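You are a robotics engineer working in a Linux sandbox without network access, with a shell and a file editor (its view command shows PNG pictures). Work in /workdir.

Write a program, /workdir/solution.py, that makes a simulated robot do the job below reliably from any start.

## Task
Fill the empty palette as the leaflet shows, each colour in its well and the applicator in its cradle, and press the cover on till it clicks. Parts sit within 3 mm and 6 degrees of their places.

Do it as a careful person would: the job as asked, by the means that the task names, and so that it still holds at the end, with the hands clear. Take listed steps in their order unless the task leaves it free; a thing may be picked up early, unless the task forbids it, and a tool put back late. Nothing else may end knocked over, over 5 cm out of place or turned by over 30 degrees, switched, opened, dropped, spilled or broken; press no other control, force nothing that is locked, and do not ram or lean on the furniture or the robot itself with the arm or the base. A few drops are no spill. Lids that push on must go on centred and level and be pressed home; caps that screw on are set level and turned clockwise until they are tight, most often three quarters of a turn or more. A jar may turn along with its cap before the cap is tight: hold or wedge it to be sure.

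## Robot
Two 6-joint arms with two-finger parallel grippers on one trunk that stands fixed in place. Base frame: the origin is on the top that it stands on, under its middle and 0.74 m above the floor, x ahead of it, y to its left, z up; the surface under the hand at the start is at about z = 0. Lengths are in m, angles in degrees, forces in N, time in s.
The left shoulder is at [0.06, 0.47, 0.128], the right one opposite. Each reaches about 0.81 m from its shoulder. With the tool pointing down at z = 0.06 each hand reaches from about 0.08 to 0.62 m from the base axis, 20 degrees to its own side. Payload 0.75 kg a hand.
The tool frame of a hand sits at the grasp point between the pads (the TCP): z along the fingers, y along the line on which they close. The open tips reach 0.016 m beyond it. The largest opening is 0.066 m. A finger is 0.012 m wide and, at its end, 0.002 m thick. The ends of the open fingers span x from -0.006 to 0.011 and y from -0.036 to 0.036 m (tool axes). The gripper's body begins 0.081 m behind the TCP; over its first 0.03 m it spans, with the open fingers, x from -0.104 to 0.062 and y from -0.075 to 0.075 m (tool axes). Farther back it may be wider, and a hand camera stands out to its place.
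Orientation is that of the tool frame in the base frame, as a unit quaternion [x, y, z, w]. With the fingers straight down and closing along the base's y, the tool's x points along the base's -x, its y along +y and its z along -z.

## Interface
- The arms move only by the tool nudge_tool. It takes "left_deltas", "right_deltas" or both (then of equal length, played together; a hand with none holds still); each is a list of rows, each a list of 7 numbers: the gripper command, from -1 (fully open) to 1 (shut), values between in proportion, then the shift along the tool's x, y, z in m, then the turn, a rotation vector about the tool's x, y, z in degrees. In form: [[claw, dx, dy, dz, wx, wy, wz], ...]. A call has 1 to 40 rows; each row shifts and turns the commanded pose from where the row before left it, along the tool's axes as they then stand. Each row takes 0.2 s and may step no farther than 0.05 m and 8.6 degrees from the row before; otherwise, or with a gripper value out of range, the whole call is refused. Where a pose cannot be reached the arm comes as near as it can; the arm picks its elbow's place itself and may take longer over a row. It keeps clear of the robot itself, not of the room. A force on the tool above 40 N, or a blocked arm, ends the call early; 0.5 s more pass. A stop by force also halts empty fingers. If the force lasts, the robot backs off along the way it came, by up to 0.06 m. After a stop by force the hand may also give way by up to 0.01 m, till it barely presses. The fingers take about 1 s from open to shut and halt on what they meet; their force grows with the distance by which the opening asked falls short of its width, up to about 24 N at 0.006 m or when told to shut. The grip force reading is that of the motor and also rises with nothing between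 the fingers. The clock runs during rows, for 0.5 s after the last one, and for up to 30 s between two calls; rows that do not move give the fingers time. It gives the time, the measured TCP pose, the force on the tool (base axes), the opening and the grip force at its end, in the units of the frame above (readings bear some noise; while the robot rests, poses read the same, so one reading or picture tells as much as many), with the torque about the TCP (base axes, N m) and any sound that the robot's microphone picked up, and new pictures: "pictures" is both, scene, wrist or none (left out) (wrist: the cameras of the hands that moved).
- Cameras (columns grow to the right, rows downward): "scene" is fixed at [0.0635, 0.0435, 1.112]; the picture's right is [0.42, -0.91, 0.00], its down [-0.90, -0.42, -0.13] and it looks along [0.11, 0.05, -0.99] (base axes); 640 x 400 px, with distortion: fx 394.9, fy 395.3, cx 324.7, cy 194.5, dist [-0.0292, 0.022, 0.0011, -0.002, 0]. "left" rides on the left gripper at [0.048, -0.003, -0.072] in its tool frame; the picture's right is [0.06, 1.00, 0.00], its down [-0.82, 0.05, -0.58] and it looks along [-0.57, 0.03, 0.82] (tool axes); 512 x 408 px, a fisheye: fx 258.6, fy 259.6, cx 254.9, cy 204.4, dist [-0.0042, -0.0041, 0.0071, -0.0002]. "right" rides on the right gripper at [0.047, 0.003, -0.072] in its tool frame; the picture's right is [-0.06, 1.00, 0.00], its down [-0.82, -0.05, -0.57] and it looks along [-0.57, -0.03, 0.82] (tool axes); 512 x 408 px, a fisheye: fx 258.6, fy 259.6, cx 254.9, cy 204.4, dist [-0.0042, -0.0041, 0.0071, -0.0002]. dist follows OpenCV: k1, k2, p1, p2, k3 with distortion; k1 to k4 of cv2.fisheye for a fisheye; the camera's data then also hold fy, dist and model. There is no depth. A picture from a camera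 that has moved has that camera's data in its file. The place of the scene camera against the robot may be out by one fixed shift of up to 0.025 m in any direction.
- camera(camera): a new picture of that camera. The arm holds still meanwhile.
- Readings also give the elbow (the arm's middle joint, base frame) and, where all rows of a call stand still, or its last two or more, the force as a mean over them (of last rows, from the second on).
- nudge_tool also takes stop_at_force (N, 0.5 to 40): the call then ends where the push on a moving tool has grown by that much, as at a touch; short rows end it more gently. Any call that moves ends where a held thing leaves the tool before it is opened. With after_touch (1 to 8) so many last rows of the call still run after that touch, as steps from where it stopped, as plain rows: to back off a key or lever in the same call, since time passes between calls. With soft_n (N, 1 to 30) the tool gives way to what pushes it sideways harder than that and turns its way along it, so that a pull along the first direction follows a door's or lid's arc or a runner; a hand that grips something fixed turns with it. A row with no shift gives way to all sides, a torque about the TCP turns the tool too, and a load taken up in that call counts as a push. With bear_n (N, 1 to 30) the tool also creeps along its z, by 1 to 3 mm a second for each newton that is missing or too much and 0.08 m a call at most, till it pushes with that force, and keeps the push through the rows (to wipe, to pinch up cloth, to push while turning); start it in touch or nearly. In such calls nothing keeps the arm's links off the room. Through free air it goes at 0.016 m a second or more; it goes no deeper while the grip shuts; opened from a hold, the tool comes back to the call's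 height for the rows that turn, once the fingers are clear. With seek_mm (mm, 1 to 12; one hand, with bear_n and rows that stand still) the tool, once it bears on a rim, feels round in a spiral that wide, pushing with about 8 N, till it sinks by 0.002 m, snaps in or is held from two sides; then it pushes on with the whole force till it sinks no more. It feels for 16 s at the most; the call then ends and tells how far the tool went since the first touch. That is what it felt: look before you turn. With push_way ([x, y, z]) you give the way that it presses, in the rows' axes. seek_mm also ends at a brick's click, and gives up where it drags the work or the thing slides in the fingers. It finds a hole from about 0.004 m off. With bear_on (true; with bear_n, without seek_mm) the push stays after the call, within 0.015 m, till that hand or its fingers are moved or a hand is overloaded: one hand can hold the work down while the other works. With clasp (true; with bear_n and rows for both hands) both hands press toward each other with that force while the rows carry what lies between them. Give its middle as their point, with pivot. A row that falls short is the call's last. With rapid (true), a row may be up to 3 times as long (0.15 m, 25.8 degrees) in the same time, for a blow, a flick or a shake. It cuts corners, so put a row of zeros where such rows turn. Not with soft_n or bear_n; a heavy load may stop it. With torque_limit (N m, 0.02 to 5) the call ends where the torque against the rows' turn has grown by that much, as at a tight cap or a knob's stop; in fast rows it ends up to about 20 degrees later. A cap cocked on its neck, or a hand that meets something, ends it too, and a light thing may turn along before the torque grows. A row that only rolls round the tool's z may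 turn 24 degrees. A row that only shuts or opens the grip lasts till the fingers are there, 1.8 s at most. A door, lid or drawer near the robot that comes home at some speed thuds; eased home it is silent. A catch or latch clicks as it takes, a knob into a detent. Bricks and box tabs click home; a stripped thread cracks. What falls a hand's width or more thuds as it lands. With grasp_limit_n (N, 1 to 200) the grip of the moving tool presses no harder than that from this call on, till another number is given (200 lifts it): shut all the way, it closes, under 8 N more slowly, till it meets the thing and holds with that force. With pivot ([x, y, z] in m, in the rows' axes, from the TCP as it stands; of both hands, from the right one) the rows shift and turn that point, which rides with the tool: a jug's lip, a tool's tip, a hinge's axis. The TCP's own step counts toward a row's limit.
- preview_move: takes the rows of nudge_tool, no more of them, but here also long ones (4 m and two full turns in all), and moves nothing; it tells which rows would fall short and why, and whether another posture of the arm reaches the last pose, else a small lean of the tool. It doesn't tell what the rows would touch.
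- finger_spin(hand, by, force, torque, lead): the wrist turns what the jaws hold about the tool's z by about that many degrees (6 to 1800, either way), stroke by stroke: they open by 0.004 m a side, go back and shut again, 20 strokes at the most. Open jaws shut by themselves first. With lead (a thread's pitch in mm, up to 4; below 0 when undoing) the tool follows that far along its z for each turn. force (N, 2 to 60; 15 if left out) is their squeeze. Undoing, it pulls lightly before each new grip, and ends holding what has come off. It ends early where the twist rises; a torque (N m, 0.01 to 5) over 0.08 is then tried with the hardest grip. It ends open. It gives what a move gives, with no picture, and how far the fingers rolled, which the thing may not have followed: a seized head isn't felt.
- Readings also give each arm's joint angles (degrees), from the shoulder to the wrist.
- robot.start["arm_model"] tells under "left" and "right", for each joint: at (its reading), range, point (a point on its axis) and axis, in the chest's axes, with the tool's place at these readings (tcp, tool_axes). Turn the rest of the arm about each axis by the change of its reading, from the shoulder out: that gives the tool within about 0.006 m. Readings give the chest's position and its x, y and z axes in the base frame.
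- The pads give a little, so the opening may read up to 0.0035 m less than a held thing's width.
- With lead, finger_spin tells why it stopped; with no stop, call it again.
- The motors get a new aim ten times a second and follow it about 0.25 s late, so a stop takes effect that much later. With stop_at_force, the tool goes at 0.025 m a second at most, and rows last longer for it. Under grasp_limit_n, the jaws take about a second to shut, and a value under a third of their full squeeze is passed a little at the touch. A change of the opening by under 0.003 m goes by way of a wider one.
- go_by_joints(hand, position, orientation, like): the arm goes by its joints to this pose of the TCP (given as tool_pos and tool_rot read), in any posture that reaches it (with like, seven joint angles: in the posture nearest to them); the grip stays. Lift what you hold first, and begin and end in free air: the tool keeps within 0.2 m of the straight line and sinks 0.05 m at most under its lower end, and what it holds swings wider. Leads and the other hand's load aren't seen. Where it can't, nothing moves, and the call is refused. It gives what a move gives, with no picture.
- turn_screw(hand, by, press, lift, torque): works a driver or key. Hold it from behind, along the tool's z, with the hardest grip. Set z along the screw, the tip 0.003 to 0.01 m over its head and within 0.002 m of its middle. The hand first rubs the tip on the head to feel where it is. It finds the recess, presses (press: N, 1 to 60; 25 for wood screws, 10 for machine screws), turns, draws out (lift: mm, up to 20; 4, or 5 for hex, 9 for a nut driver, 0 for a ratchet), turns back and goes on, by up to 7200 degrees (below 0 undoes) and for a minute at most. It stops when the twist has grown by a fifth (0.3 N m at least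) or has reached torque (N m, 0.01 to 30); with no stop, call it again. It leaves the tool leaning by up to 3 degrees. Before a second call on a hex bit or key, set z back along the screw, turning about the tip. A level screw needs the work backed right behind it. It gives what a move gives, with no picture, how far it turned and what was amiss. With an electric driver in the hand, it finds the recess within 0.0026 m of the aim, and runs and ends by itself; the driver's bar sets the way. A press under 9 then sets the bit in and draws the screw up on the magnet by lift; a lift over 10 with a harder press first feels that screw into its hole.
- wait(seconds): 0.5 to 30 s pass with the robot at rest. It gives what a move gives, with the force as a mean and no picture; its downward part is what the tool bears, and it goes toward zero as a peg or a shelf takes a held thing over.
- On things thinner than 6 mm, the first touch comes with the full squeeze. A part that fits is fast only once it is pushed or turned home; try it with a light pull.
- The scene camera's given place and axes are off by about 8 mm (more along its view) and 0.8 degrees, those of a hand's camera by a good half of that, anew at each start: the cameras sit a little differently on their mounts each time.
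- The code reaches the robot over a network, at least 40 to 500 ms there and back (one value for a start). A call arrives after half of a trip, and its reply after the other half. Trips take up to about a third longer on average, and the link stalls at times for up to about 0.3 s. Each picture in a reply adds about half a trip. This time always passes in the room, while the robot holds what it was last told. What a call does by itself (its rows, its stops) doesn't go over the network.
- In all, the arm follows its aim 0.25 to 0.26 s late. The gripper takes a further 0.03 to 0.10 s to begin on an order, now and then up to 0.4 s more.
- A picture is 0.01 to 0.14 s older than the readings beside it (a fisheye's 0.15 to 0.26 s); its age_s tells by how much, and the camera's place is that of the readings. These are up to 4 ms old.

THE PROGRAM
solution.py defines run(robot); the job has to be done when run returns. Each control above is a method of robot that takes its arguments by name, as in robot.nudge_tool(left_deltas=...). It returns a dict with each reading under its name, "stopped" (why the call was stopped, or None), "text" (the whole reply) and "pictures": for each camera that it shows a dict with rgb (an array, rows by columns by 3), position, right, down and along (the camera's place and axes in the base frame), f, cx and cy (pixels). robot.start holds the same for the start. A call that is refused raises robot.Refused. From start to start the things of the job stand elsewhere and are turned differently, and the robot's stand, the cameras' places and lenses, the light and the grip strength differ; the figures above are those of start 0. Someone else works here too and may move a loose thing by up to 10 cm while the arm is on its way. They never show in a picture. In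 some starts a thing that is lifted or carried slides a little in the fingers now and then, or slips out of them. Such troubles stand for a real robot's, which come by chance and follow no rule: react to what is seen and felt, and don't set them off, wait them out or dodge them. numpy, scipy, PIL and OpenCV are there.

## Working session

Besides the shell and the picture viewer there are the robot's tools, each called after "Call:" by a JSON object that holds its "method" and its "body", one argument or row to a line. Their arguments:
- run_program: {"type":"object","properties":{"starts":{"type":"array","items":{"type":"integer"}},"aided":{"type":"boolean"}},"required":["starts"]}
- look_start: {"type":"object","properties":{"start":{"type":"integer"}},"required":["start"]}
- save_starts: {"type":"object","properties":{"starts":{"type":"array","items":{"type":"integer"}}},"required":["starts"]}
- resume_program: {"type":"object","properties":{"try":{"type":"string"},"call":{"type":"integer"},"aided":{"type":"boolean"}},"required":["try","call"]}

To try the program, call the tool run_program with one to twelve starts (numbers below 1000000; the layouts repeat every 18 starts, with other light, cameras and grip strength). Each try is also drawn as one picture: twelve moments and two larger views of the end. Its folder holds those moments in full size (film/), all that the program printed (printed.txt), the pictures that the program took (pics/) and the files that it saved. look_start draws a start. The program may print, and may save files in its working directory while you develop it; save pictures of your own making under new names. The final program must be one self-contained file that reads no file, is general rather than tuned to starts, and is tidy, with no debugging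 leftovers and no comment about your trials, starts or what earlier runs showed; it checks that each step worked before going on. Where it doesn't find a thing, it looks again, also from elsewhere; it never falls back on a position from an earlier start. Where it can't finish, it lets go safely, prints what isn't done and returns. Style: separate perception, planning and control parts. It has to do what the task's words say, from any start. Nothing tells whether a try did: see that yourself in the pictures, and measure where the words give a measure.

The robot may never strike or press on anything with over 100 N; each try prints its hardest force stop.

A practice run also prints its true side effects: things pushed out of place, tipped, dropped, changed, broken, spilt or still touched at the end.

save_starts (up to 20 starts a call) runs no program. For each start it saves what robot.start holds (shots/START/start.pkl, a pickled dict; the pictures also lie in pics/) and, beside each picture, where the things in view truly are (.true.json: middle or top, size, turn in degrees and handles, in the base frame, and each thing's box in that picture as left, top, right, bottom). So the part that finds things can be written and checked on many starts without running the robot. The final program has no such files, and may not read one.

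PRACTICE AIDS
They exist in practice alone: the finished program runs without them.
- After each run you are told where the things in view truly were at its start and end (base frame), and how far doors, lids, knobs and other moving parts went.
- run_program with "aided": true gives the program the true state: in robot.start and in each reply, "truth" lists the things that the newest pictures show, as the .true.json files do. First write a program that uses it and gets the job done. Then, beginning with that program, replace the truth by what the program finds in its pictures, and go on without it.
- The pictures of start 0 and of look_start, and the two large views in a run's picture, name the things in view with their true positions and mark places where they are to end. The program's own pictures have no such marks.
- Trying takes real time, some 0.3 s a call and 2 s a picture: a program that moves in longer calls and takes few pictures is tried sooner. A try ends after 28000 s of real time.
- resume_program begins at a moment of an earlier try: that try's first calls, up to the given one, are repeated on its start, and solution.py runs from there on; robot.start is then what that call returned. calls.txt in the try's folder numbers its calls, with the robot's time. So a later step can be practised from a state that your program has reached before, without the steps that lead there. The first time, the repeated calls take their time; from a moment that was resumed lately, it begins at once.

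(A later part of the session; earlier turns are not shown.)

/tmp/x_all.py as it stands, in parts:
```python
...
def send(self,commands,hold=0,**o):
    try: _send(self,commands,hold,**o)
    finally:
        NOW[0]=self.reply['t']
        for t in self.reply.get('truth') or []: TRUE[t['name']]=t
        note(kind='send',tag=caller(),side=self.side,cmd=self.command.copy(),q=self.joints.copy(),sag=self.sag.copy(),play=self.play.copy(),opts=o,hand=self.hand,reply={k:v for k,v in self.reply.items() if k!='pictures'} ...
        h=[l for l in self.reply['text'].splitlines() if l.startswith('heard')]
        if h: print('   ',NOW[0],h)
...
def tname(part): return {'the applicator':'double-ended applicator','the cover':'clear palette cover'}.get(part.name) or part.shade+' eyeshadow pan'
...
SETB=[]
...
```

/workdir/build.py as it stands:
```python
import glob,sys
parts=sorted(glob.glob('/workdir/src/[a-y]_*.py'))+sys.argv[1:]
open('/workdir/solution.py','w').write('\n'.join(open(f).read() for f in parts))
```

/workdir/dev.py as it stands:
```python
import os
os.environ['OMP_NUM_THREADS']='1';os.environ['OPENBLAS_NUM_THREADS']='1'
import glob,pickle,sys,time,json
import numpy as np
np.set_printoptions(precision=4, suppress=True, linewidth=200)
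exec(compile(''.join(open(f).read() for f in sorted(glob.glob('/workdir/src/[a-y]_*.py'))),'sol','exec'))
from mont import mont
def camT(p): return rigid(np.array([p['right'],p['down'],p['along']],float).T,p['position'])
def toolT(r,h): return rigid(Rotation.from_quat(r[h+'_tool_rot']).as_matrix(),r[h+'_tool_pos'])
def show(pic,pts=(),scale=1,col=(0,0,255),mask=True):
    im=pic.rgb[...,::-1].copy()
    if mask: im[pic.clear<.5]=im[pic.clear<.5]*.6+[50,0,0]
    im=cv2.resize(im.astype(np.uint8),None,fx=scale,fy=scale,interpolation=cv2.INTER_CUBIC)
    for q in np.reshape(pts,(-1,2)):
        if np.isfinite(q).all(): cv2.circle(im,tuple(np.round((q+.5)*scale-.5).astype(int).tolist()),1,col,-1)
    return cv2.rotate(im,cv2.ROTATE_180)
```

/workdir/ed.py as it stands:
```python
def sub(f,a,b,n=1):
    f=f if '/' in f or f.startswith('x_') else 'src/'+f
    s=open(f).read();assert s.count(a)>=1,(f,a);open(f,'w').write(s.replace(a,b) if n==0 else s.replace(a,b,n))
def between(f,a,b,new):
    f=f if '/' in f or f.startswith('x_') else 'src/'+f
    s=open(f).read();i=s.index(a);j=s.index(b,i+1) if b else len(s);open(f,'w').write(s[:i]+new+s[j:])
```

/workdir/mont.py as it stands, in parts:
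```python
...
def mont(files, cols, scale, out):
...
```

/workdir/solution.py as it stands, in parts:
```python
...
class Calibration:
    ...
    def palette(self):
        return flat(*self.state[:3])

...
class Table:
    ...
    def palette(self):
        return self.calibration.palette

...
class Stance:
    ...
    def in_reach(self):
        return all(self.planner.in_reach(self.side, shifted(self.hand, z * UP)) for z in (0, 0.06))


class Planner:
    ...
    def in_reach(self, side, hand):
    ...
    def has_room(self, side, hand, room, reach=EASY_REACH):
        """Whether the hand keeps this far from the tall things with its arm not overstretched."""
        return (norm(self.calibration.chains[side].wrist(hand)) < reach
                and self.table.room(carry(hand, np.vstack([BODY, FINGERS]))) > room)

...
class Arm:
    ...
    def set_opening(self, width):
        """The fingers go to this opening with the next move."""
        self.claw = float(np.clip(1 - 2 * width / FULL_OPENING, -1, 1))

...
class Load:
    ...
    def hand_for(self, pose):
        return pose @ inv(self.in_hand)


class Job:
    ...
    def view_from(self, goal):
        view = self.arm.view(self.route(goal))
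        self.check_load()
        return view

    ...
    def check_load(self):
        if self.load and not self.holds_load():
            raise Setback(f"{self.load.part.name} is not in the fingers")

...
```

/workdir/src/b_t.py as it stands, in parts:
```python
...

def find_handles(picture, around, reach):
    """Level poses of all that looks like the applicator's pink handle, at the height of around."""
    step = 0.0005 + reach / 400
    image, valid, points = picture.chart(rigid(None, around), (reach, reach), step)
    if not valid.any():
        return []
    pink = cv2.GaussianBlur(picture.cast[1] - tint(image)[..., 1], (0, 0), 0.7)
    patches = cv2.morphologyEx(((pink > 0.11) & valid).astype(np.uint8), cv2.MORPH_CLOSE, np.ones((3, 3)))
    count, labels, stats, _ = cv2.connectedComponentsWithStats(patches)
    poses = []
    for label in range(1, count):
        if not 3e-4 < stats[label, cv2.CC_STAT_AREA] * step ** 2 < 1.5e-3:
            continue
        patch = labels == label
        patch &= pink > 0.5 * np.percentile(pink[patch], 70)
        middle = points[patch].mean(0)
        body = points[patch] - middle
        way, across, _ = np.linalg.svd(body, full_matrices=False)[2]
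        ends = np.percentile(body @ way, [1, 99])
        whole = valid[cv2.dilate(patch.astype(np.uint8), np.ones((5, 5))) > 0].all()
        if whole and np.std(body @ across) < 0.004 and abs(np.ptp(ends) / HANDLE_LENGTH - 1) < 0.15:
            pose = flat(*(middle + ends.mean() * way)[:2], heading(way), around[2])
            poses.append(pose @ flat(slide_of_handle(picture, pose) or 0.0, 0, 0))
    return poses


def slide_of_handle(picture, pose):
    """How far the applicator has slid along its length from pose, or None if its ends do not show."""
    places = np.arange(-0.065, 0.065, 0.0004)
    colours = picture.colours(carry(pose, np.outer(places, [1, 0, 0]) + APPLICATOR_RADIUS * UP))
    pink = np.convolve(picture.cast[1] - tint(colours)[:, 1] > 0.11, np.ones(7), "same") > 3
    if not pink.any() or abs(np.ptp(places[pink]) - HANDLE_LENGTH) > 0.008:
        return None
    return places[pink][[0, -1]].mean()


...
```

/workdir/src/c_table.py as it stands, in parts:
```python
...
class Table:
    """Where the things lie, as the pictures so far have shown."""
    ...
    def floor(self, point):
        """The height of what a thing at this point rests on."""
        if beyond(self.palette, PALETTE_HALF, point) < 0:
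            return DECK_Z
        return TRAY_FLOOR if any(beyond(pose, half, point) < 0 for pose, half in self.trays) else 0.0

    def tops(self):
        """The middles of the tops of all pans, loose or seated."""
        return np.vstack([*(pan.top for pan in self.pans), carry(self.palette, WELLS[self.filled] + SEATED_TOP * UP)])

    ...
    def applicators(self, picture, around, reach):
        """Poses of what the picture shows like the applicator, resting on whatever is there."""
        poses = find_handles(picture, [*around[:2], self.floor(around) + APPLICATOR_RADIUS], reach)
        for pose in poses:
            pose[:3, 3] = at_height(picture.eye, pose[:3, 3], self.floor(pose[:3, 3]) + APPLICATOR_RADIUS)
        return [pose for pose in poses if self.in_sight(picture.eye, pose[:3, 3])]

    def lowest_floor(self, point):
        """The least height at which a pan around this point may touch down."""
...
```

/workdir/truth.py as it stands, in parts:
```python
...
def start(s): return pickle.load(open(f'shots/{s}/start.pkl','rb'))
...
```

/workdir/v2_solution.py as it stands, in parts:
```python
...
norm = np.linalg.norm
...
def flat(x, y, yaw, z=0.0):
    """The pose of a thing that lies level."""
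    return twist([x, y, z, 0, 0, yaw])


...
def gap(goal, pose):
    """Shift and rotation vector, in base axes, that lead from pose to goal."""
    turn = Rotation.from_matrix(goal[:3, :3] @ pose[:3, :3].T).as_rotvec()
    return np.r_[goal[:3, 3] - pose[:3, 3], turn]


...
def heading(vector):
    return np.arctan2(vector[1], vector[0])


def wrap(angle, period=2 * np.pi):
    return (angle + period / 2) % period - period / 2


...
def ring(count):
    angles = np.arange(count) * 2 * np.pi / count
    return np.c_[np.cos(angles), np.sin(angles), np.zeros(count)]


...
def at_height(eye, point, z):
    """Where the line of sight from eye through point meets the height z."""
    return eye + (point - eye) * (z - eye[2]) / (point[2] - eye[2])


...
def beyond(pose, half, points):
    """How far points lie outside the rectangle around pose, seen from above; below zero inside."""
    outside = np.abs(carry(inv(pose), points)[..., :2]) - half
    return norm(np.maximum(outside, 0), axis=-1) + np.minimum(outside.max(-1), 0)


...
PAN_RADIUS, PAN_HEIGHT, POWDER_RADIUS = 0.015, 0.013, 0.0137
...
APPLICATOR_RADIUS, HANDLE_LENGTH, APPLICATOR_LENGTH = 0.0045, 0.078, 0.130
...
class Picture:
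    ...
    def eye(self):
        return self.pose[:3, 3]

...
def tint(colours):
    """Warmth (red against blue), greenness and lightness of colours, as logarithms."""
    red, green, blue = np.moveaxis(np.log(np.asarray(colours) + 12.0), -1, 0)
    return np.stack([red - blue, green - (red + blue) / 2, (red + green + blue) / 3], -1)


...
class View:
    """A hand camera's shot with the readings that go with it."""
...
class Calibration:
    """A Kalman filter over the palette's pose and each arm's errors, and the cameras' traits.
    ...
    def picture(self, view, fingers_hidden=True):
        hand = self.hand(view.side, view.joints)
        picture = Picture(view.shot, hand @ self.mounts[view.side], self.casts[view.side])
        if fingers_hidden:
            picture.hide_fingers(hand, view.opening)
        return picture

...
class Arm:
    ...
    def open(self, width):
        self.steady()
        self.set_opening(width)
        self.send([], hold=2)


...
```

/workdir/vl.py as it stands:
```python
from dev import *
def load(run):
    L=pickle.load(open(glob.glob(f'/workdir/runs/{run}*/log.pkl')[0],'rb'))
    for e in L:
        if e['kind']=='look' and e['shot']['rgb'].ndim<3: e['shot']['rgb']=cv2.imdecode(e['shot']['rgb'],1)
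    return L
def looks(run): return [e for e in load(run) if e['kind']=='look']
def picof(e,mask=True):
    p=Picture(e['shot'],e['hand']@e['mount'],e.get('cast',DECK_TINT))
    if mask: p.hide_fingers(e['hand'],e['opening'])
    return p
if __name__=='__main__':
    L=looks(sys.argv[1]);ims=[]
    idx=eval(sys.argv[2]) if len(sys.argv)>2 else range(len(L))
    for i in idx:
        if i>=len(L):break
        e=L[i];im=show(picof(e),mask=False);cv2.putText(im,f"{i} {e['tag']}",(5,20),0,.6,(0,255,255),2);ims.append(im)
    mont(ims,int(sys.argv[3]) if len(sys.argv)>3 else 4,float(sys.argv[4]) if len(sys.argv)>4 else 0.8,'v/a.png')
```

View /workdir/v/a.png

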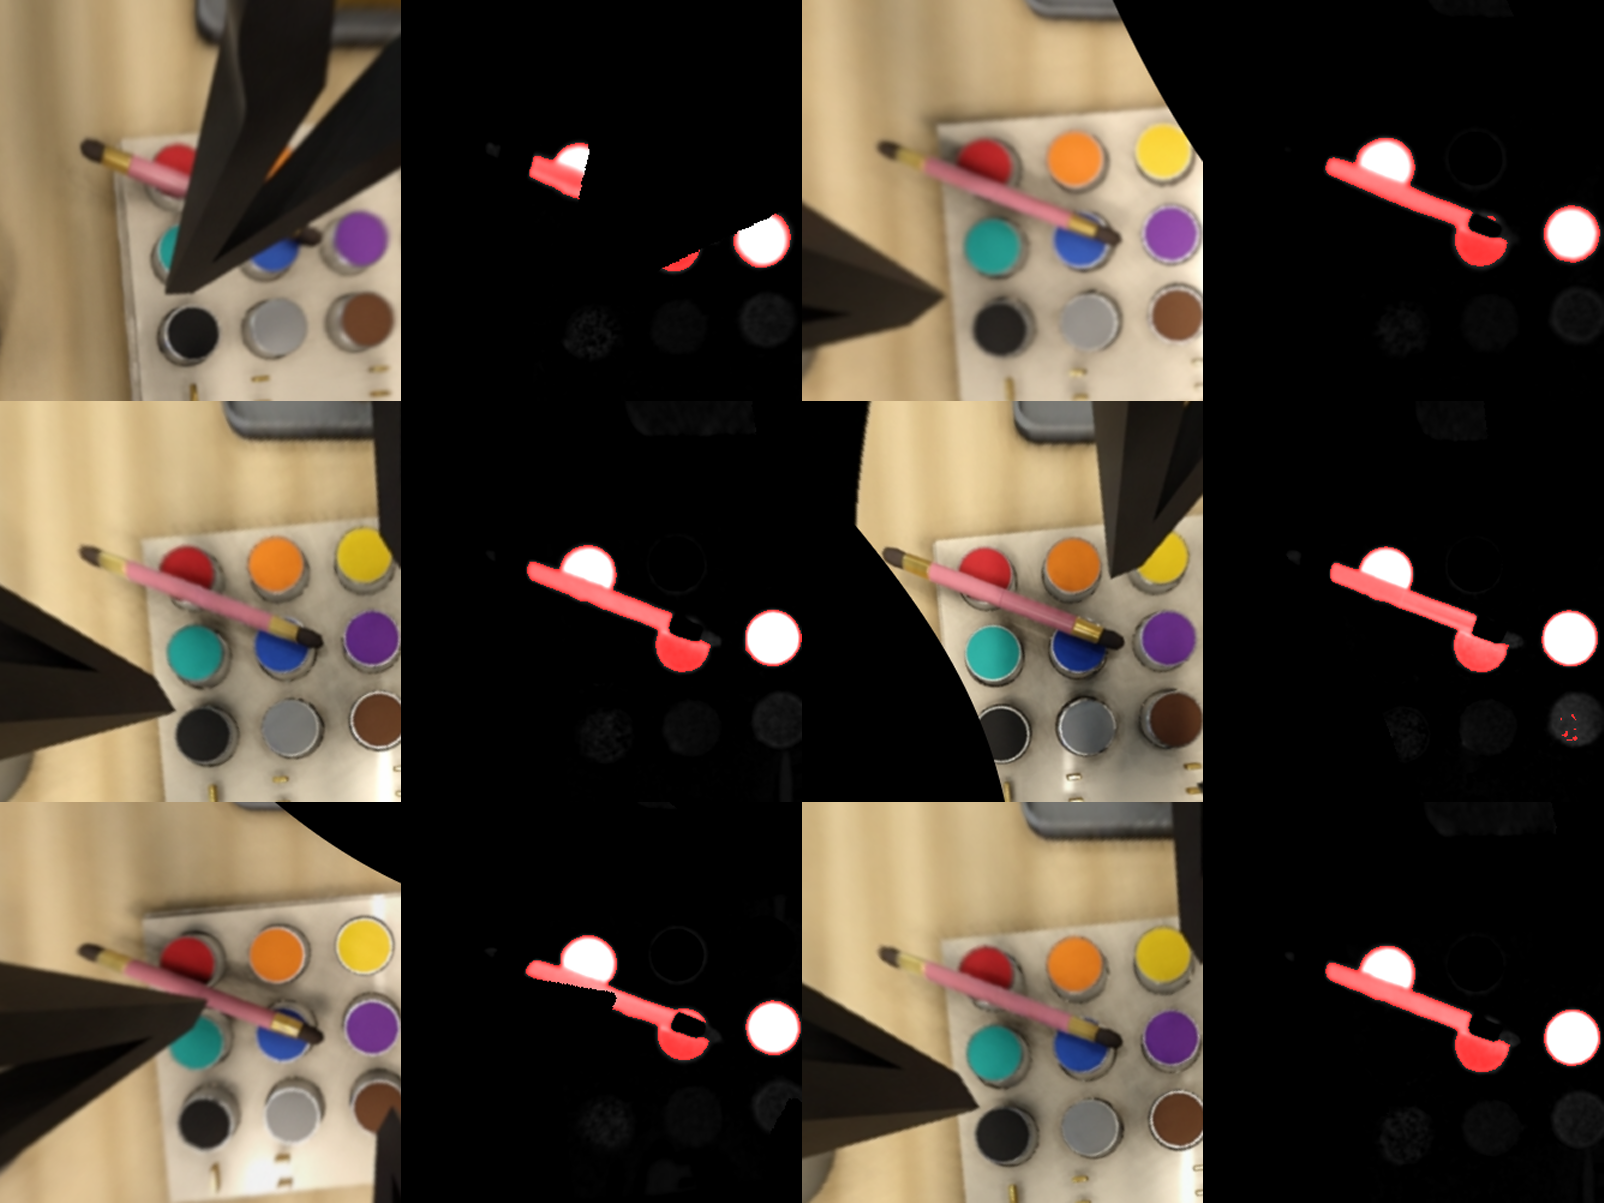

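```bash
cd /workdir; cp -r src /tmp/src_before; cat > /tmp/e.py <<'EOF'
from ed import *
sub('src/b_t.py','''def find_handles(picture, around, reach):''','''def fullest_strip(points):
    """Which of these points lie in the strip, as wide as the applicator, that holds the most of them."""
    strips = []
    for offsets in ring(180)[:90] @ points.T:
        edges = np.sort(offsets)
        counts = np.searchsorted(edges, edges + 2 * APPLICATOR_RADIUS) - np.arange(len(edges))
        strips.append(np.abs(offsets - edges[counts.argmax()] - APPLICATOR_RADIUS) <= APPLICATOR_RADIUS)
    return max(strips, key=np.sum)


def axes_of(points):
    """The middle of these points, and the directions along and across them."""
    middle = points.mean(0)
    return middle, *np.linalg.svd(points - middle, full_matrices=False)[2][:2]


def find_handles(picture, around, reach):''')
sub('src/b_t.py','''    """Level poses of all that looks like the applicator's pink handle, at the height of around."""''',
'''    """Level poses of all that looks like the applicator's pink handle, at the height of around.

    Where it lies across pans it makes one wide patch with them, and is cut out of that.
    """''')
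between('src/b_t.py','''    pink = cv2.GaussianBlur(''','''def slide_of_handle''','''    warmth, pink, _ = np.moveaxis(cv2.GaussianBlur(tint(image) - [*picture.cast, 0], (0, 0), 0.7) * [1, -1, 1], 2, 0)
    patches = cv2.morphologyEx(((pink > 0.11) & valid).astype(np.uint8), cv2.MORPH_CLOSE, np.ones((3, 3)))
    count, labels, stats, _ = cv2.connectedComponentsWithStats(patches)
    poses = []
    for label in range(1, count):
        if not 3e-4 < stats[label, cv2.CC_STAT_AREA] * step ** 2 < 3e-3:
            continue
        patch = labels == label
        if np.std(points[patch] @ axes_of(points[patch])[2]) > 0.004:
            patch &= (pink < 0.55) & (warmth > -0.2)
            if patch.sum() * step ** 2 < 3e-4:
                continue
            patch[patch] = fullest_strip(points[patch])
        patch &= pink > 0.5 * np.percentile(pink[patch], 70)
        middle, way, _ = axes_of(points[patch])
        ends = np.percentile((points[patch] - middle) @ way, [1, 99])
        whole = valid[cv2.dilate(patch.astype(np.uint8), np.ones((5, 5))) > 0].all()
        if whole and abs(np.ptp(ends) / HANDLE_LENGTH - 1) < 0.15:
            pose = flat(*(middle + ends.mean() * way)[:2], heading(way), around[2])
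            poses.append(pose @ flat(slide_of_handle(picture, pose) or 0.0, 0, 0))
    return poses


''')
sub('src/c_table.py','''        for pose in poses:
            pose[:3, 3] = at_height(picture.eye, pose[:3, 3], self.floor(pose[:3, 3]) + APPLICATOR_RADIUS)
''','''        for pose in poses:
            under = [top[2] for top in self.tops() if beyond(pose, (APPLICATOR_LENGTH / 2, 0), top) < POWDER_RADIUS]
            bed = np.mean(under) if len(under) > 1 else self.floor(pose[:3, 3])
            pose[:3, 3] = at_height(picture.eye, pose[:3, 3], bed + APPLICATOR_RADIUS)
''')
EOF
python /tmp/e.py; cat ed.py; sed -n 1,65p src/b_t.py; grep -n -A8 "^def tint\|^def beyond" src/*.py; grep -n "DECK_TINT" src/*.py
```

```text
def sub(f,a,b,n=1):
    f=f if '/' in f or f.startswith('x_') else 'src/'+f
    s=open(f).read();assert s.count(a)>=1,(f,a);open(f,'w').write(s.replace(a,b) if n==0 else s.replace(a,b,n))
def between(f,a,b,new):
    f=f if '/' in f or f.startswith('x_') else 'src/'+f
    s=open(f).read();i=s.index(a);j=s.index(b,i+1) if b else len(s);open(f,'w').write(s[:i]+new+s[j:])

# ----------------------------------------------------------------------------------------------
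# Perception: applicator and cover
# ----------------------------------------------------------------------------------------------

def fullest_strip(points):
    """Which of these points lie in the strip, as wide as the applicator, that holds the most of them."""
    strips = []
    for offsets in ring(180)[:90] @ points.T:
        edges = np.sort(offsets)
        counts = np.searchsorted(edges, edges + 2 * APPLICATOR_RADIUS) - np.arange(len(edges))
        strips.append(np.abs(offsets - edges[counts.argmax()] - APPLICATOR_RADIUS) <= APPLICATOR_RADIUS)
    return max(strips, key=np.sum)


def axes_of(points):
    """The middle of these points, and the directions along and across them."""
    middle = points.mean(0)
    return middle, *np.linalg.svd(points - middle, full_matrices=False)[2][:2]


def find_handles(picture, around, reach):
    """Level poses of all that looks like the applicator's pink handle, at the height of around.

    Where it lies across pans it makes one wide patch with them, and is cut out of that.
    """
    step = 0.0005 + reach / 400
    image, valid, points = picture.chart(rigid(None, around), (reach, reach), step)
    if not valid.any():
        return []
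    warmth, pink, _ = np.moveaxis(cv2.GaussianBlur(tint(image) - [*picture.cast, 0], (0, 0), 0.7) * [1, -1, 1], 2, 0)
    patches = cv2.morphologyEx(((pink > 0.11) & valid).astype(np.uint8), cv2.MORPH_CLOSE, np.ones((3, 3)))
    count, labels, stats, _ = cv2.connectedComponentsWithStats(patches)
    poses = []
    for label in range(1, count):
        if not 3e-4 < stats[label, cv2.CC_STAT_AREA] * step ** 2 < 3e-3:
            continue
        patch = labels == label
        if np.std(points[patch] @ axes_of(points[patch])[2]) > 0.004:
            patch &= (pink < 0.55) & (warmth > -0.2)
            if patch.sum() * step ** 2 < 3e-4:
                continue
            patch[patch] = fullest_strip(points[patch])
        patch &= pink > 0.5 * np.percentile(pink[patch], 70)
        middle, way, _ = axes_of(points[patch])
        ends = np.percentile((points[patch] - middle) @ way, [1, 99])
        whole = valid[cv2.dilate(patch.astype(np.uint8), np.ones((5, 5))) > 0].all()
        if whole and abs(np.ptp(ends) / HANDLE_LENGTH - 1) < 0.15:
            pose = flat(*(middle + ends.mean() * way)[:2], heading(way), around[2])
            poses.append(pose @ flat(slide_of_handle(picture, pose) or 0.0, 0, 0))
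    return poses


def slide_of_handle(picture, pose):
    """How far the applicator has slid along its length from pose, or None if its ends do not show."""
    places = np.arange(-0.065, 0.065, 0.0004)
    colours = picture.colours(carry(pose, np.outer(places, [1, 0, 0]) + APPLICATOR_RADIUS * UP))
    pink = np.convolve(picture.cast[1] - tint(colours)[:, 1] > 0.11, np.ones(7), "same") > 3
    if not pink.any() or abs(np.ptp(places[pink]) - HANDLE_LENGTH) > 0.008:
        return None
    return places[pink][[0, -1]].mean()


def fit_cover(picture, guess, spread, reaches):
    """The cover's pose near guess, or None. Its gold frame is a band that is warmer than both its sides.
src/a_head.py:129:def beyond(pose, half, points):
src/a_head.py-130-    """How far points lie outside the rectangle around pose, seen from above; below zero inside."""
src/a_head.py-131-    outside = np.abs(carry(inv(pose), points)[..., :2]) - half
src/a_head.py-132-    return norm(np.maximum(outside, 0), axis=-1) + np.minimum(outside.max(-1), 0)
src/a_head.py-133-
src/a_head.py-134-
src/a_head.py-135-def distances(points, others):
src/a_head.py-136-    """How far each point lies from the nearest of the others, seen from above."""
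src/a_head.py-137-    return norm(np.asarray(points)[..., None, :2] - np.reshape(others, (-1, 3))[:, :2], axis=-1).min(-1, initial=1.0)
--
src/b_sf.py:6:def tint(colours):
src/b_sf.py-7-    """Warmth (red against blue), greenness and lightness of colours, as logarithms."""
src/b_sf.py-8-    red, green, blue = np.moveaxis(np.log(np.asarray(colours) + 12.0), -1, 0)
src/b_sf.py-9-    return np.stack([red - blue, green - (red + blue) / 2, (red + green + blue) / 3], -1)
src/b_sf.py-10-
src/b_sf.py-11-
src/b_sf.py-12-def in_view(colours):
src/b_sf.py-13-    colours = colours.reshape(-1, 3)
src/b_sf.py-14-    return colours[~np.isnan(colours[:, 0])]
src/a_head.py:179:DECK_TINT = (0.17, 0.013)
src/b_see.py:19:    def __init__(self, shot, pose, cast=DECK_TINT):
src/c_model.py:95:        self.casts = dict.fromkeys(SIDES, DECK_TINT)
```

```bash
cd /workdir; cat > /tmp/e.py <<'EOF'
from ed import *
sub('src/b_t.py','''    warmth, pink, _ = np.moveaxis(cv2.GaussianBlur(tint(image) - [*picture.cast, 0], (0, 0), 0.7) * [1, -1, 1], 2, 0)
''','''    tints = cv2.GaussianBlur(tint(image), (0, 0), 0.7)
    warmth, pink = tints[..., 0] - picture.cast[0], picture.cast[1] - tints[..., 1]
''')
sub('src/c_table.py','''            bed = np.mean(under) if len(under) > 1 else self.floor(pose[:3, 3])
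''','''            bed = max(under, default=self.floor(pose[:3, 3]))
''')
EOF
python /tmp/e.py; cat > q1.py <<'EOF'
from vl import *
new=find_handles
src=open('/tmp/src_before/b_t.py').read();exec(src[src.index('def find_handles'):src.index('def slide_of_handle')]);old=find_handles
tot=np.zeros(5,int)
for run in sys.argv[1:]:
    A=load(run+'/../'+run);L=[e for e in A if e['kind']=='look'];TR=None
    cal=Calibration(A[0]['start'])
    for x in L: cal.mounts[x['side']]=x['mount'];cal.casts[x['side']]=x['cast']
    for i,e in enumerate(L[:150]):
        for t in e['truth'] or []:
            if 'applicator' in t['name']: TR=t
        if not any(k in e['tag'] for k in ('survey','search','sight')): continue
        cal.state=L[max(i,16)]['state'];t=Table(cal);t.contents=['x' if f else None for f in e['filled']]
        p=cal.picture(View(e['side'],e['shot'],e['q'],e['opening']));o=[]
        for fn in (old,new):
            find_handles=fn;o.append(t.applicators(p,p.eye,max(.2,1.3*p.eye[2])))
        tot+=[1,len(o[0]),len(o[1]),0,0]
        if len(o[0])!=len(o[1]) or any(norm(gap(a,b)[:3])>1e-4 for a,b in zip(*o)):
            print(run,i,e['tag'],[[((q[:3,3]*1e3).round(1).tolist(),round(np.degrees(wrap(heading(q[:3,0]),np.pi)))) for q in x] for x in o],TR and (TR['centre'],TR['yaw']),flush=True)
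print(tot)
EOF
(timeout 500 python q1.py 031_start5 031_start1 031_start12 031_start15 030_start0 030_start9 > /tmp/o1 2>&1 & timeout 500 python q1.py 020_start13 020_start14 020_start17 019_start10 019_start11 024_start202 024_start207 026_start3 > /tmp/o2 2>&1; wait); cat /tmp/o1 /tmp/o2 | cut -c1-200
```

```text
[549 177 177   0   0]
[505  95  95   0   0]
```

```bash
cd /workdir; sed -i 's/find_handles=fn;/dev.find_handles=fn;/; 1a import dev' q1.py; (timeout 500 python q1.py 031_start5 031_start1 031_start12 031_start15 030_start0 030_start9 > /tmp/o1 2>&1 & timeout 500 python q1.py 020_start13 020_start14 020_start17 019_start10 019_start11 024_start202 024_start207 026_start3 > /tmp/o2 2>&1; wait); cat /tmp/o1 /tmp/o2 | cut -c1-200
```

```text
031_start5 112 search<sight [[], [([157.0, -69.7, 24.5], 22)]] ([0.158, -0.066, 0.025], -158.0)
031_start5 114 survey<search [[], [([155.4, -67.1, 24.5], 19)]] ([0.158, -0.066, 0.025], -158.0)
031_start5 115 survey<search [[], [([156.5, -69.8, 24.5], 20)]] ([0.158, -0.066, 0.025], -158.0)
031_start5 117 survey<search [[], [([155.2, -67.7, 24.5], 20)]] ([0.158, -0.066, 0.025], -158.0)
031_start5 124 survey<search [[], [([157.7, -70.2, 24.5], 20)]] ([0.158, -0.066, 0.025], -158.0)
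031_start5 125 find_palette<survey [[], [([158.8, -68.4, 24.5], 20)]] ([0.158, -0.066, 0.025], -158.0)
031_start5 126 find_palette<survey [[], [([158.3, -67.6, 24.5], 22)]] ([0.158, -0.066, 0.025], -158.0)
031_start5 131 survey<install [[], [([157.2, -71.5, 24.5], 20)]] ([0.158, -0.066, 0.025], -158.0)
031_start5 140 survey<install [[], [([156.8, -70.3, 24.5], 20)]] ([0.158, -0.066, 0.025], -158.0)
031_start5 141 find_palette<survey [[], [([157.5, -68.9, 24.5], 20)]] ([0.158, -0.066, 0.025], -158.0)
031_start5 142 find_palette<survey [[], [([157.1, -68.4, 24.5], 20)]] ([0.158, -0.066, 0.025], -158.0)
031_start5 147 survey<install [[], [([156.7, -69.4, 24.5], 20)]] ([0.158, -0.066, 0.025], -158.0)
031_start5 148 survey<install [[], [([156.1, -68.4, 24.5], 20)]] ([0.158, -0.066, 0.025], -158.0)
[549 164 177   0   0]
[505  95  95   0   0]
```

```bash
cd /workdir; cat > x_app.py <<'EOF'

# practice harness: whole job, the applicator let go of over the pans three times, the cover twice
RNG=[None];DONE={}
_seat=Job.seat
def seat(self,spin):
    part=self.load.part;n=DONE.get(part.name,0)
    if isinstance(part,PanPart) or n>=(3 if isinstance(part,ApplicatorPart) else 2): return _seat(self,spin)
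    g=RNG[0];app=isinstance(part,ApplicatorPart)
    for _ in range(200):
        off=flat(g.uniform(-.08,.08),g.uniform(-.03,.06),g.uniform(-1.5,1.5)+spin,.05) if app else flat(*g.uniform(-.03,.03,2),g.uniform(-.25,.25)+spin,.045)
        hand=self.load.hand_for(self.table.palette@off)
        if self.planner.in_reach(self.arm.side,hand) and self.planner.has_room(self.arm.side,hand,.02): break
    else: return _seat(self,spin)
    DONE[part.name]=n+1
    self.view_from(hand);a=self.arm;a.set_opening(part.width+.008);a.send([],hold=3);a.claw=1.0;a.send([],hold=4,pictures='wrist')
    t=[t for t in a.reply.get('truth') or [] if t['name']==tname(part)];m=f"DROPPED {part.name} {[(x['centre'],x['yaw'],x['tilt']) for x in t]}";print(m);SETB.append(m)
    self.check_load();return _seat(self,spin)
Job.seat=seat
_run2=run
def run(robot):
    RNG[0]=np.random.default_rng(int(abs(np.sum(robot.start['left_tool_pos'])+np.sum(robot.start['right_wrist_force']))*1e5));_run2(robot)
EOF
cat x_log.py x_slog.py x_app.py > /tmp/x_all.py; python build.py /tmp/x_all.py; python -c "import ast;ast.parse(open('solution.py').read())"
```

```text
(no output)
```

Call:
{"method": "run_program", "body": {
  "starts": [5,3,10,14],
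  "aided": true
}}

```text
start 5: the program ran to its end; ended at 804 s after 320 calls; force stops 0; side effects: none; picture: runs/032_start5/film.png
truly, at the start (base frame, m): empty palette middle [0.221, -0.034, 0.009], turned 175.0 degrees; cream eyeshadow pan middle [0.143, 0.21, 0.007], turned 45.0 degrees; yellow eyeshadow pan middle [0.219, 0.343, 0.011], turned 65.0 degrees; orange eyeshadow pan middle [0.075, 0.208, 0.007], turned 93.0 degrees; red eyeshadow pan middle [0.254, 0.285, 0.011], turned 50.0 degrees; pink eyeshadow pan middle [0.523, 0.306, 0.007], turned -4.0 degrees; purple eyeshadow pan middle [0.116, 0.148, 0.007], turned -166.0 degrees; blue eyeshadow pan middle [0.366, -0.013, 0.007], turned -175.0 degrees; teal eyeshadow pan middle [0.212, 0.199, 0.011], turned -69.0 degrees; green eyeshadow pan middle [0.237, 0.411, 0.007], turned -171.0 degrees; brown eyeshadow pan middle [0.319, 0.172, 0.011], turned 80.0 degrees; grey eyeshadow pan middle [0.425, 0.011, 0.007], turned -134.0 degrees; black eyeshadow pan middle [0.304, 0.089, 0.007], turned -108.0 degrees; double-ended applicator middle [0.067, -0.206, 0.005], turned -66.0 degrees; clear palette cover middle [0.317, -0.284, 0.024], turned -89.0 degrees; white eyeshadow pan middle [0.267, 0.214, 0.011], turned 90.0 degrees
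truly, at the end (base frame, m): empty palette middle [0.222, -0.032, 0.009], turned 175.0 degrees; cream eyeshadow pan middle [0.286, -0.091, 0.014], turned 146.0 degrees; yellow eyeshadow pan middle [0.24, -0.086, 0.014], turned 41.0 degrees; orange eyeshadow pan middle [0.195, -0.083, 0.014], turned -167.0 degrees; red eyeshadow pan middle [0.149, -0.079, 0.014], turned 116.0 degrees; pink eyeshadow pan middle [0.29, -0.049, 0.014], turned 38.0 degrees; purple eyeshadow pan middle [0.244, -0.046, 0.014], turned -81.0 degrees; blue eyeshadow pan middle [0.198, -0.041, 0.014], turned 135.0 degrees; teal eyeshadow pan middle [0.152, -0.037, 0.014], turned -35.0 degrees; green eyeshadow pan middle [0.294, -0.007, 0.014], turned -131.0 degrees; brown eyeshadow pan middle [0.248, -0.003, 0.014], turned -75.0 degrees; grey eyeshadow pan middle [0.202, 0.0, 0.014], turned 145.0 degrees; black eyeshadow pan middle [0.156, 0.006, 0.014], turned -159.0 degrees; double-ended applicator middle [0.135, -0.055, 0.017], turned 173.0 degrees; clear palette cover middle [0.317, -0.284, 0.024], turned -89.0 degrees; gold eyeshadow pan middle [0.326, 0.333, 0.011], turned 90.0 degrees
                                                                                                                                                                                                                                                                                                                                                                                                                                                                                                                                                                                                                                                                                                                                                                                                                                                                                                                                                                                                                                                                                                                                                                                                                                                           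                                                                                                                                                                                                                                                                                                                                                                                                                                                                    
SETBACKS
  195s #28 the yellow pan does not sit in its place
  DROPPED the applicator [([0.134, -0.057, 0.017], 176.0, 45)]
  684s #93 the applicator is not in the fingers
  689s #94 the applicator is not where it was
  699s #96 the fingers do not get down to the applicator
  709s #98 the fingers do not get down to the applicator
  720s #100 the fingers do not get down to the applicator
  731s #102 the fingers do not get down to the applicator
  741s #104 the fingers do not get down to the applicator
  752s #106 the fingers do not get down to the applicator
  762s #108 the fingers do not get down to the applicator
  773s #110 the fingers do not get down to the applicator
  784s #112 the applicator is not in the fingers
  798s #114 the fingers do not get down to the applicator
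END t 803.6 cpu 55.244609798 looks 114 sends 316

start 3: the program ran to its end; ended at 811 s after 314 calls; force stops 0; side effects: none; picture: runs/032_start3/film.png
truly, at the start (base frame, m): empty palette middle [0.345, -0.068, 0.009], turned -90.0 degrees; cream eyeshadow pan middle [0.267, 0.298, 0.011], turned 88.0 degrees; yellow eyeshadow pan middle [0.439, 0.23, 0.011], turned -68.0 degrees; orange eyeshadow pan middle [0.158, 0.247, 0.007], turned 131.0 degrees; red eyeshadow pan middle [0.35, 0.408, 0.007], turned -142.0 degrees; pink eyeshadow pan middle [0.158, 0.156, 0.007], turned -120.0 degrees; purple eyeshadow pan middle [0.225, -0.104, 0.007], turned 83.0 degrees; blue eyeshadow pan middle [0.204, -0.161, 0.007], turned -109.0 degrees; teal eyeshadow pan middle [0.396, 0.171, 0.011], turned 107.0 degrees; green eyeshadow pan middle [0.473, -0.069, 0.007], turned 102.0 degrees; brown eyeshadow pan middle [0.28, 0.227, 0.011], turned 75.0 degrees; grey eyeshadow pan middle [0.174, 0.08, 0.007], turned -136.0 degrees; black eyeshadow pan middle [0.565, 0.157, 0.007], turned -79.0 degrees; double-ended applicator middle [0.181, -0.034, 0.005], turned -96.0 degrees; clear palette cover middle [0.333, -0.357, 0.024], turned -98.0 degrees; white eyeshadow pan middle [0.317, 0.163, 0.011], turned 90.0 degrees
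truly, at the end (base frame, m): empty palette middle [0.345, -0.067, 0.009], turned -90.0 degrees; cream eyeshadow pan middle [0.398, 0.002, 0.014], turned -3.0 degrees; yellow eyeshadow pan middle [0.398, -0.044, 0.014], turned 53.0 degrees; orange eyeshadow pan middle [0.398, -0.09, 0.014], turned -62.0 degrees; red eyeshadow pan middle [0.399, -0.136, 0.014], turned -137.0 degrees; pink eyeshadow pan middle [0.356, 0.002, 0.014], turned 150.0 degrees; purple eyeshadow pan middle [0.356, -0.044, 0.014], turned 98.0 degrees; blue eyeshadow pan middle [0.356, -0.09, 0.014], turned -170.0 degrees; teal eyeshadow pan middle [0.356, -0.136, 0.014], turned 63.0 degrees; green eyeshadow pan middle [0.314, 0.002, 0.014], turned 102.0 degrees; brown eyeshadow pan middle [0.314, -0.043, 0.014], turned -60.0 degrees; grey eyeshadow pan middle [0.314, -0.091, 0.014], turned 75.0 degrees; black eyeshadow pan middle [0.315, -0.136, 0.014], turned 175.0 degrees; double-ended applicator middle [0.339, -0.1, 0.025], turned -112.0 degrees; clear palette cover middle [0.333, -0.357, 0.024], turned -98.0 degrees; palette cover tray middle [0.305, -0.353, 0.005], turned -98.0 degrees
                                                                                                                                                                                                                                                                                                                                                                                                                                                                                                                                                                                                                                                                                                                                                                                                                                                                                                                                                                                                                                                                                                                                                                                                                                                             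                                                                                                                                                                                                                                                                                                                                                                                                                                                                                       
SETBACKS
  294s #42 the pink pan is not where it was
  300s #43 the pink pan is not where it was
  684s #91 the palette is not where it was
  DROPPED the applicator [([0.339, -0.1, 0.025], -112.0, 0)]
  740s #98 the applicator is not in the fingers
  748s #100 the applicator is not where it was
  754s #102 the applicator is not where it was
  760s #104 the applicator is not where it was
  766s #106 the applicator is not where it was
  772s #108 the applicator is not where it was
  778s #110 the applicator is not where it was
  784s #112 the applicator is not where it was
  790s #114 the applicator is not where it was
  796s #116 the applicator is not where it was
  802s #118 the applicator is not where it was
  808s #120 the applicator is not where it was
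END t 810.9 cpu 62.959714583 looks 120 sends 310

start 10: the program ran to its end; ended at 1087 s after 415 calls; force stops 0; side effects: none; picture: runs/032_start10/film.png
truly, at the start (base frame, m): empty palette middle [0.345, -0.068, 0.009], turned -90.0 degrees; cream eyeshadow pan middle [0.17, 0.24, 0.007], turned -54.0 degrees; yellow eyeshadow pan middle [0.515, 0.327, 0.007], turned 1.0 degrees; orange eyeshadow pan middle [0.438, 0.279, 0.011], turned 89.0 degrees; red eyeshadow pan middle [0.337, 0.395, 0.007], turned 148.0 degrees; pink eyeshadow pan middle [0.409, 0.183, 0.011], turned -40.0 degrees; purple eyeshadow pan middle [0.199, 0.08, 0.007], turned -44.0 degrees; blue eyeshadow pan middle [0.195, -0.16, 0.007], turned 20.0 degrees; teal eyeshadow pan middle [0.391, 0.404, 0.007], turned -9.0 degrees; green eyeshadow pan middle [0.059, 0.1, 0.007], turned 74.0 degrees; brown eyeshadow pan middle [0.176, 0.15, 0.007], turned -67.0 degrees; grey eyeshadow pan middle [0.436, 0.354, 0.007], turned 7.0 degrees; black eyeshadow pan middle [0.59, 0.266, 0.007], turned 113.0 degrees; double-ended applicator middle [0.155, -0.268, 0.005], turned 80.0 degrees; clear palette cover middle [0.37, -0.33, 0.024], turned -92.0 degrees; gold eyeshadow pan middle [0.376, 0.283, 0.011], turned 90.0 degrees
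truly, at the end (base frame, m): empty palette middle [0.346, -0.067, 0.009], turned -90.0 degrees; cream eyeshadow pan middle [0.399, 0.002, 0.014], turned 82.0 degrees; yellow eyeshadow pan middle [0.399, -0.045, 0.014], turned 76.0 degrees; orange eyeshadow pan middle [0.399, -0.09, 0.014], turned 15.0 degrees; red eyeshadow pan middle [0.399, -0.137, 0.014], turned 42.0 degrees; pink eyeshadow pan middle [0.357, 0.001, 0.014], turned -69.0 degrees; purple eyeshadow pan middle [0.357, -0.045, 0.014], turned -29.0 degrees; blue eyeshadow pan middle [0.357, -0.09, 0.014], turned -25.0 degrees; teal eyeshadow pan middle [0.356, -0.137, 0.014], turned -50.0 degrees; green eyeshadow pan middle [0.315, 0.001, 0.014], turned 90.0 degrees; brown eyeshadow pan middle [0.315, -0.044, 0.014], turned -172.0 degrees; grey eyeshadow pan middle [0.314, -0.091, 0.014], turned -172.0 degrees; black eyeshadow pan middle [0.315, -0.136, 0.014], turned -36.0 degrees; double-ended applicator middle [0.282, -0.066, 0.017], turned -90.0 degrees; clear palette cover middle [0.346, -0.067, 0.025], turned -90.0 degrees; palette cover tray middle [0.342, -0.329, 0.005], turned -92.0 degrees
                                                                                                                                                                                                                                                                                                                                                                                                                                                                                                                                                                                                                                                                                                                                                                                                                                                                                                                                                                                                                                                                                                                                                                                                                                                            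                                                                                                                                                                                                                                                                                                                                                                                                                                                   
SETBACKS
  294s #42 the pink pan is not where it was
  DROPPED the applicator [([0.376, -0.145, 0.019], 71.0, 7)]
  699s #96 the applicator is not in the fingers
  717s #98 the applicator is not in the fingers
  733s #100 the applicator is not in the fingers
  DROPPED the applicator [([0.364, -0.096, 0.025], 118.0, 45)]
  757s #103 the applicator is not in the fingers
  770s #105 the applicator is not where it was
  DROPPED the applicator [([0.325, -0.134, 0.025], 113.0, 90)]
  790s #108 the applicator is not in the fingers
  DROPPED the cover [([0.35, -0.07, 0.034], -81.0, 2)]
  862s #117 the cover is not in the fingers
  926s #133 the cover is not found
  DROPPED the cover [([0.357, -0.037, 0.035], -93.0, 7)]
  962s #136 the cover is not in the fingers
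  1032s #154 the cover is not found
END t 1087.4 cpu 111.293199187 looks 158 sends 410

start 14: the program ran to its end; ended at 1054 s after 368 calls; force stops 0; side effects: none; picture: runs/032_start14/film.png
truly, at the start (base frame, m): empty palette middle [0.37, -0.071, 0.009], turned -3.0 degrees; cream eyeshadow pan middle [0.254, 0.364, 0.007], turned 149.0 degrees; yellow eyeshadow pan middle [0.635, 0.264, 0.007], turned -42.0 degrees; orange eyeshadow pan middle [0.373, 0.148, 0.011], turned -152.0 degrees; red eyeshadow pan middle [0.151, 0.227, 0.007], turned -21.0 degrees; pink eyeshadow pan middle [0.074, 0.172, 0.007], turned -81.0 degrees; purple eyeshadow pan middle [0.264, 0.091, 0.011], turned 144.0 degrees; blue eyeshadow pan middle [0.313, 0.294, 0.011], turned -152.0 degrees; teal eyeshadow pan middle [0.174, 0.138, 0.007], turned -126.0 degrees; green eyeshadow pan middle [0.23, 0.024, 0.007], turned -7.0 degrees; brown eyeshadow pan middle [0.163, 0.022, 0.007], turned 36.0 degrees; grey eyeshadow pan middle [0.532, 0.264, 0.007], turned 138.0 degrees; black eyeshadow pan middle [0.421, 0.366, 0.007], turned 70.0 degrees; double-ended applicator middle [0.161, -0.085, 0.005], turned -80.0 degrees; clear palette cover middle [0.346, -0.368, 0.024], turned -96.0 degrees; white eyeshadow pan middle [0.317, 0.164, 0.011], turned 90.0 degrees
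truly, at the end (base frame, m): empty palette middle [0.372, -0.068, 0.009], turned -4.0 degrees; cream eyeshadow pan middle [0.307, -0.011, 0.014], turned -139.0 degrees; yellow eyeshadow pan middle [0.353, -0.013, 0.014], turned -102.0 degrees; orange eyeshadow pan middle [0.398, -0.016, 0.014], turned -21.0 degrees; red eyeshadow pan middle [0.444, -0.02, 0.014], turned -161.0 degrees; pink eyeshadow pan middle [0.304, -0.053, 0.014], turned 30.0 degrees; purple eyeshadow pan middle [0.35, -0.056, 0.014], turned 139.0 degrees; blue eyeshadow pan middle [0.395, -0.058, 0.014], turned -145.0 degrees; teal eyeshadow pan middle [0.441, -0.062, 0.014], turned 143.0 degrees; green eyeshadow pan middle [0.301, -0.094, 0.014], turned 35.0 degrees; brown eyeshadow pan middle [0.347, -0.097, 0.014], turned 77.0 degrees; grey eyeshadow pan middle [0.392, -0.1, 0.014], turned 89.0 degrees; black eyeshadow pan middle [0.438, -0.105, 0.014], turned -10.0 degrees; double-ended applicator middle [0.305, -0.031, 0.017], turned 175.0 degrees; clear palette cover middle [0.346, -0.368, 0.024], turned -96.0 degrees; palette cover tray middle [0.318, -0.365, 0.005], turned -96.0 degrees
                                                                                                                                                                                                                                                                                                                                                                                                                                                                                                                                                                                                                                                                                                                                                                                                                                                                                                                                                                                                                                                                                                                                                                                                                                                         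                                                                                                                                                                                                                                                                                                                                                                                                            
SETBACKS
  433s #56 the blue pan does not sit in its place
  493s #63 the teal pan is not where it was
  DROPPED the applicator [([0.303, -0.034, 0.017], 176.0, 0)]
  862s #103 the applicator is not in the fingers
  882s #105 the fingers do not get down to the applicator
  900s #107 the fingers do not get down to the applicator
  918s #109 the fingers do not get down to the applicator
  937s #111 the fingers do not get down to the applicator
  952s #113 the fingers do not get down to the applicator
  966s #115 the fingers do not get down to the applicator
  980s #117 the fingers do not get down to the applicator
  993s #119 the applicator is not where it was
  1010s #121 the fingers do not get down to the applicator
  1030s #123 the fingers do not get down to the applicator
  1048s #125 the fingers do not get down to the applicator
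END t 1054.2 cpu 76.184330796 looks 125 sends 361
```

```bash
cd /workdir; for r in 5 14 3; do grep -A22 "^DROPPED" runs/032_start$r/printed.txt | cut -c1-170 | grep -v "^$" | head -22; echo; done; cat > q2.py <<'EOF'
from vl import *
ims=[]
for run,idx in (('032_start5',(94,95,96,98)),('032_start14',(104,105,111,117)),('032_start3',(99,100,101,102))):
    L=looks(run)
    for i in idx:
        im=show(picof(L[i]),mask=True);cv2.putText(im,f"{run} {i} {L[i]['tag']}",(5,20),0,.6,(0,255,255),2);ims.append(im)
mont(ims,4,.9,'v/a.png')
EOF
python q2.py
```

```text
DROPPED the applicator [([0.134, -0.057, 0.017], 176.0, 45)]
Setback: the applicator is not in the fingers
[686s #93] the applicator at [151.4 -69.3  15.5] right t-10 d-4.0 turn0 spin180 c14.0 
Setback: the applicator is not where it was
[689s #94] the applicator at [135.8 -60.1  15.5] right t10 d-4.0 turn0 spin180 c16.2 
    tri dz -0.4 slopes 0.46 0.63
Setback: the fingers do not get down to the applicator
[700s #96] the applicator at [135.9 -59.6  15.5] right t10 d-4.0 turn0 spin180 c21.4 
    tri dz -0.2 slopes 0.46 0.60
Setback: the fingers do not get down to the applicator
[711s #98] the applicator at [135.9 -60.   15.5] right t10 d-4.0 turn0 spin180 c26.9 
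    tri dz 0.4 slopes 0.46 0.63
Setback: the fingers do not get down to the applicator
[722s #100] the applicator at [136.4 -59.8  15.5] right t10 d-4.0 turn0 spin180 c33.1 
    tri dz -0.5 slopes 0.45 0.63
Setback: the fingers do not get down to the applicator
[733s #102] the applicator at [136.2 -59.1  15.5] right t10 d-4.0 turn0 spin180 c37.5 

DROPPED the applicator [([0.303, -0.034, 0.017], 176.0, 0)]
Setback: the applicator is not in the fingers
[865s #103] the applicator at [302.5 -36.   15.5] right t-10 d-4.0 turn0 spin180 c13.4 
    tri dz -0.9 slopes 0.78 0.24
Setback: the fingers do not get down to the applicator
[884s #105] the applicator at [300.8 -34.7  15.5] right t-10 d-4.0 turn180 spin180 c16.5 
    tri dz 0.9 slopes 0.83 0.25
Setback: the fingers do not get down to the applicator
[902s #107] the applicator at [302.3 -35.   15.5] right t-10 d-4.0 turn0 spin180 c22.0 
    tri dz -0.1 slopes 0.85 0.23
Setback: the fingers do not get down to the applicator
[920s #109] the applicator at [301.4 -34.7  15.5] right t0 d-4.0 turn180 spin180 c27.9 
    tri dz 1.1 slopes 0.93 0.44
Setback: the fingers do not get down to the applicator
[939s #111] the applicator at [302.7 -34.2  15.5] right t0 d-4.0 turn180 spin180 c33.5 
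    tri dz 0.3 slopes 0.95 0.44
Setback: the fingers do not get down to the applicator

DROPPED the applicator [([0.339, -0.1, 0.025], -112.0, 0)]
Setback: the applicator is not in the fingers
[742s #98] the applicator at [336.4 -97.3  15.5] right t-10 d-4.0 turn180 spin0 c20.1 
Setback: the applicator is not where it was
[748s #100] the applicator at [336.  -98.6  28.5] right t-10 d-4.0 turn180 spin0 c8.3 
Setback: the applicator is not where it was
[754s #102] the applicator at [335.6 -98.9  28.5] right t-10 d-4.0 turn180 spin0 c13.3 
Setback: the applicator is not where it was
[760s #104] the applicator at [336.2 -98.1  28.5] right t-10 d-4.0 turn180 spin0 c18.3 
Setback: the applicator is not where it was
[766s #106] the applicator at [336.2 -98.3  28.5] right t-10 d-4.0 turn180 spin0 c23.3 
Setback: the applicator is not where it was
[772s #108] the applicator at [335.9 -98.7  28.5] right t-10 d-4.0 turn180 spin0 c28.3 
Setback: the applicator is not where it was
[778s #110] the applicator at [336.  -98.4  28.5] right t-10 d-4.0 turn180 spin0 c33.3 
Setback: the applicator is not where it was
```

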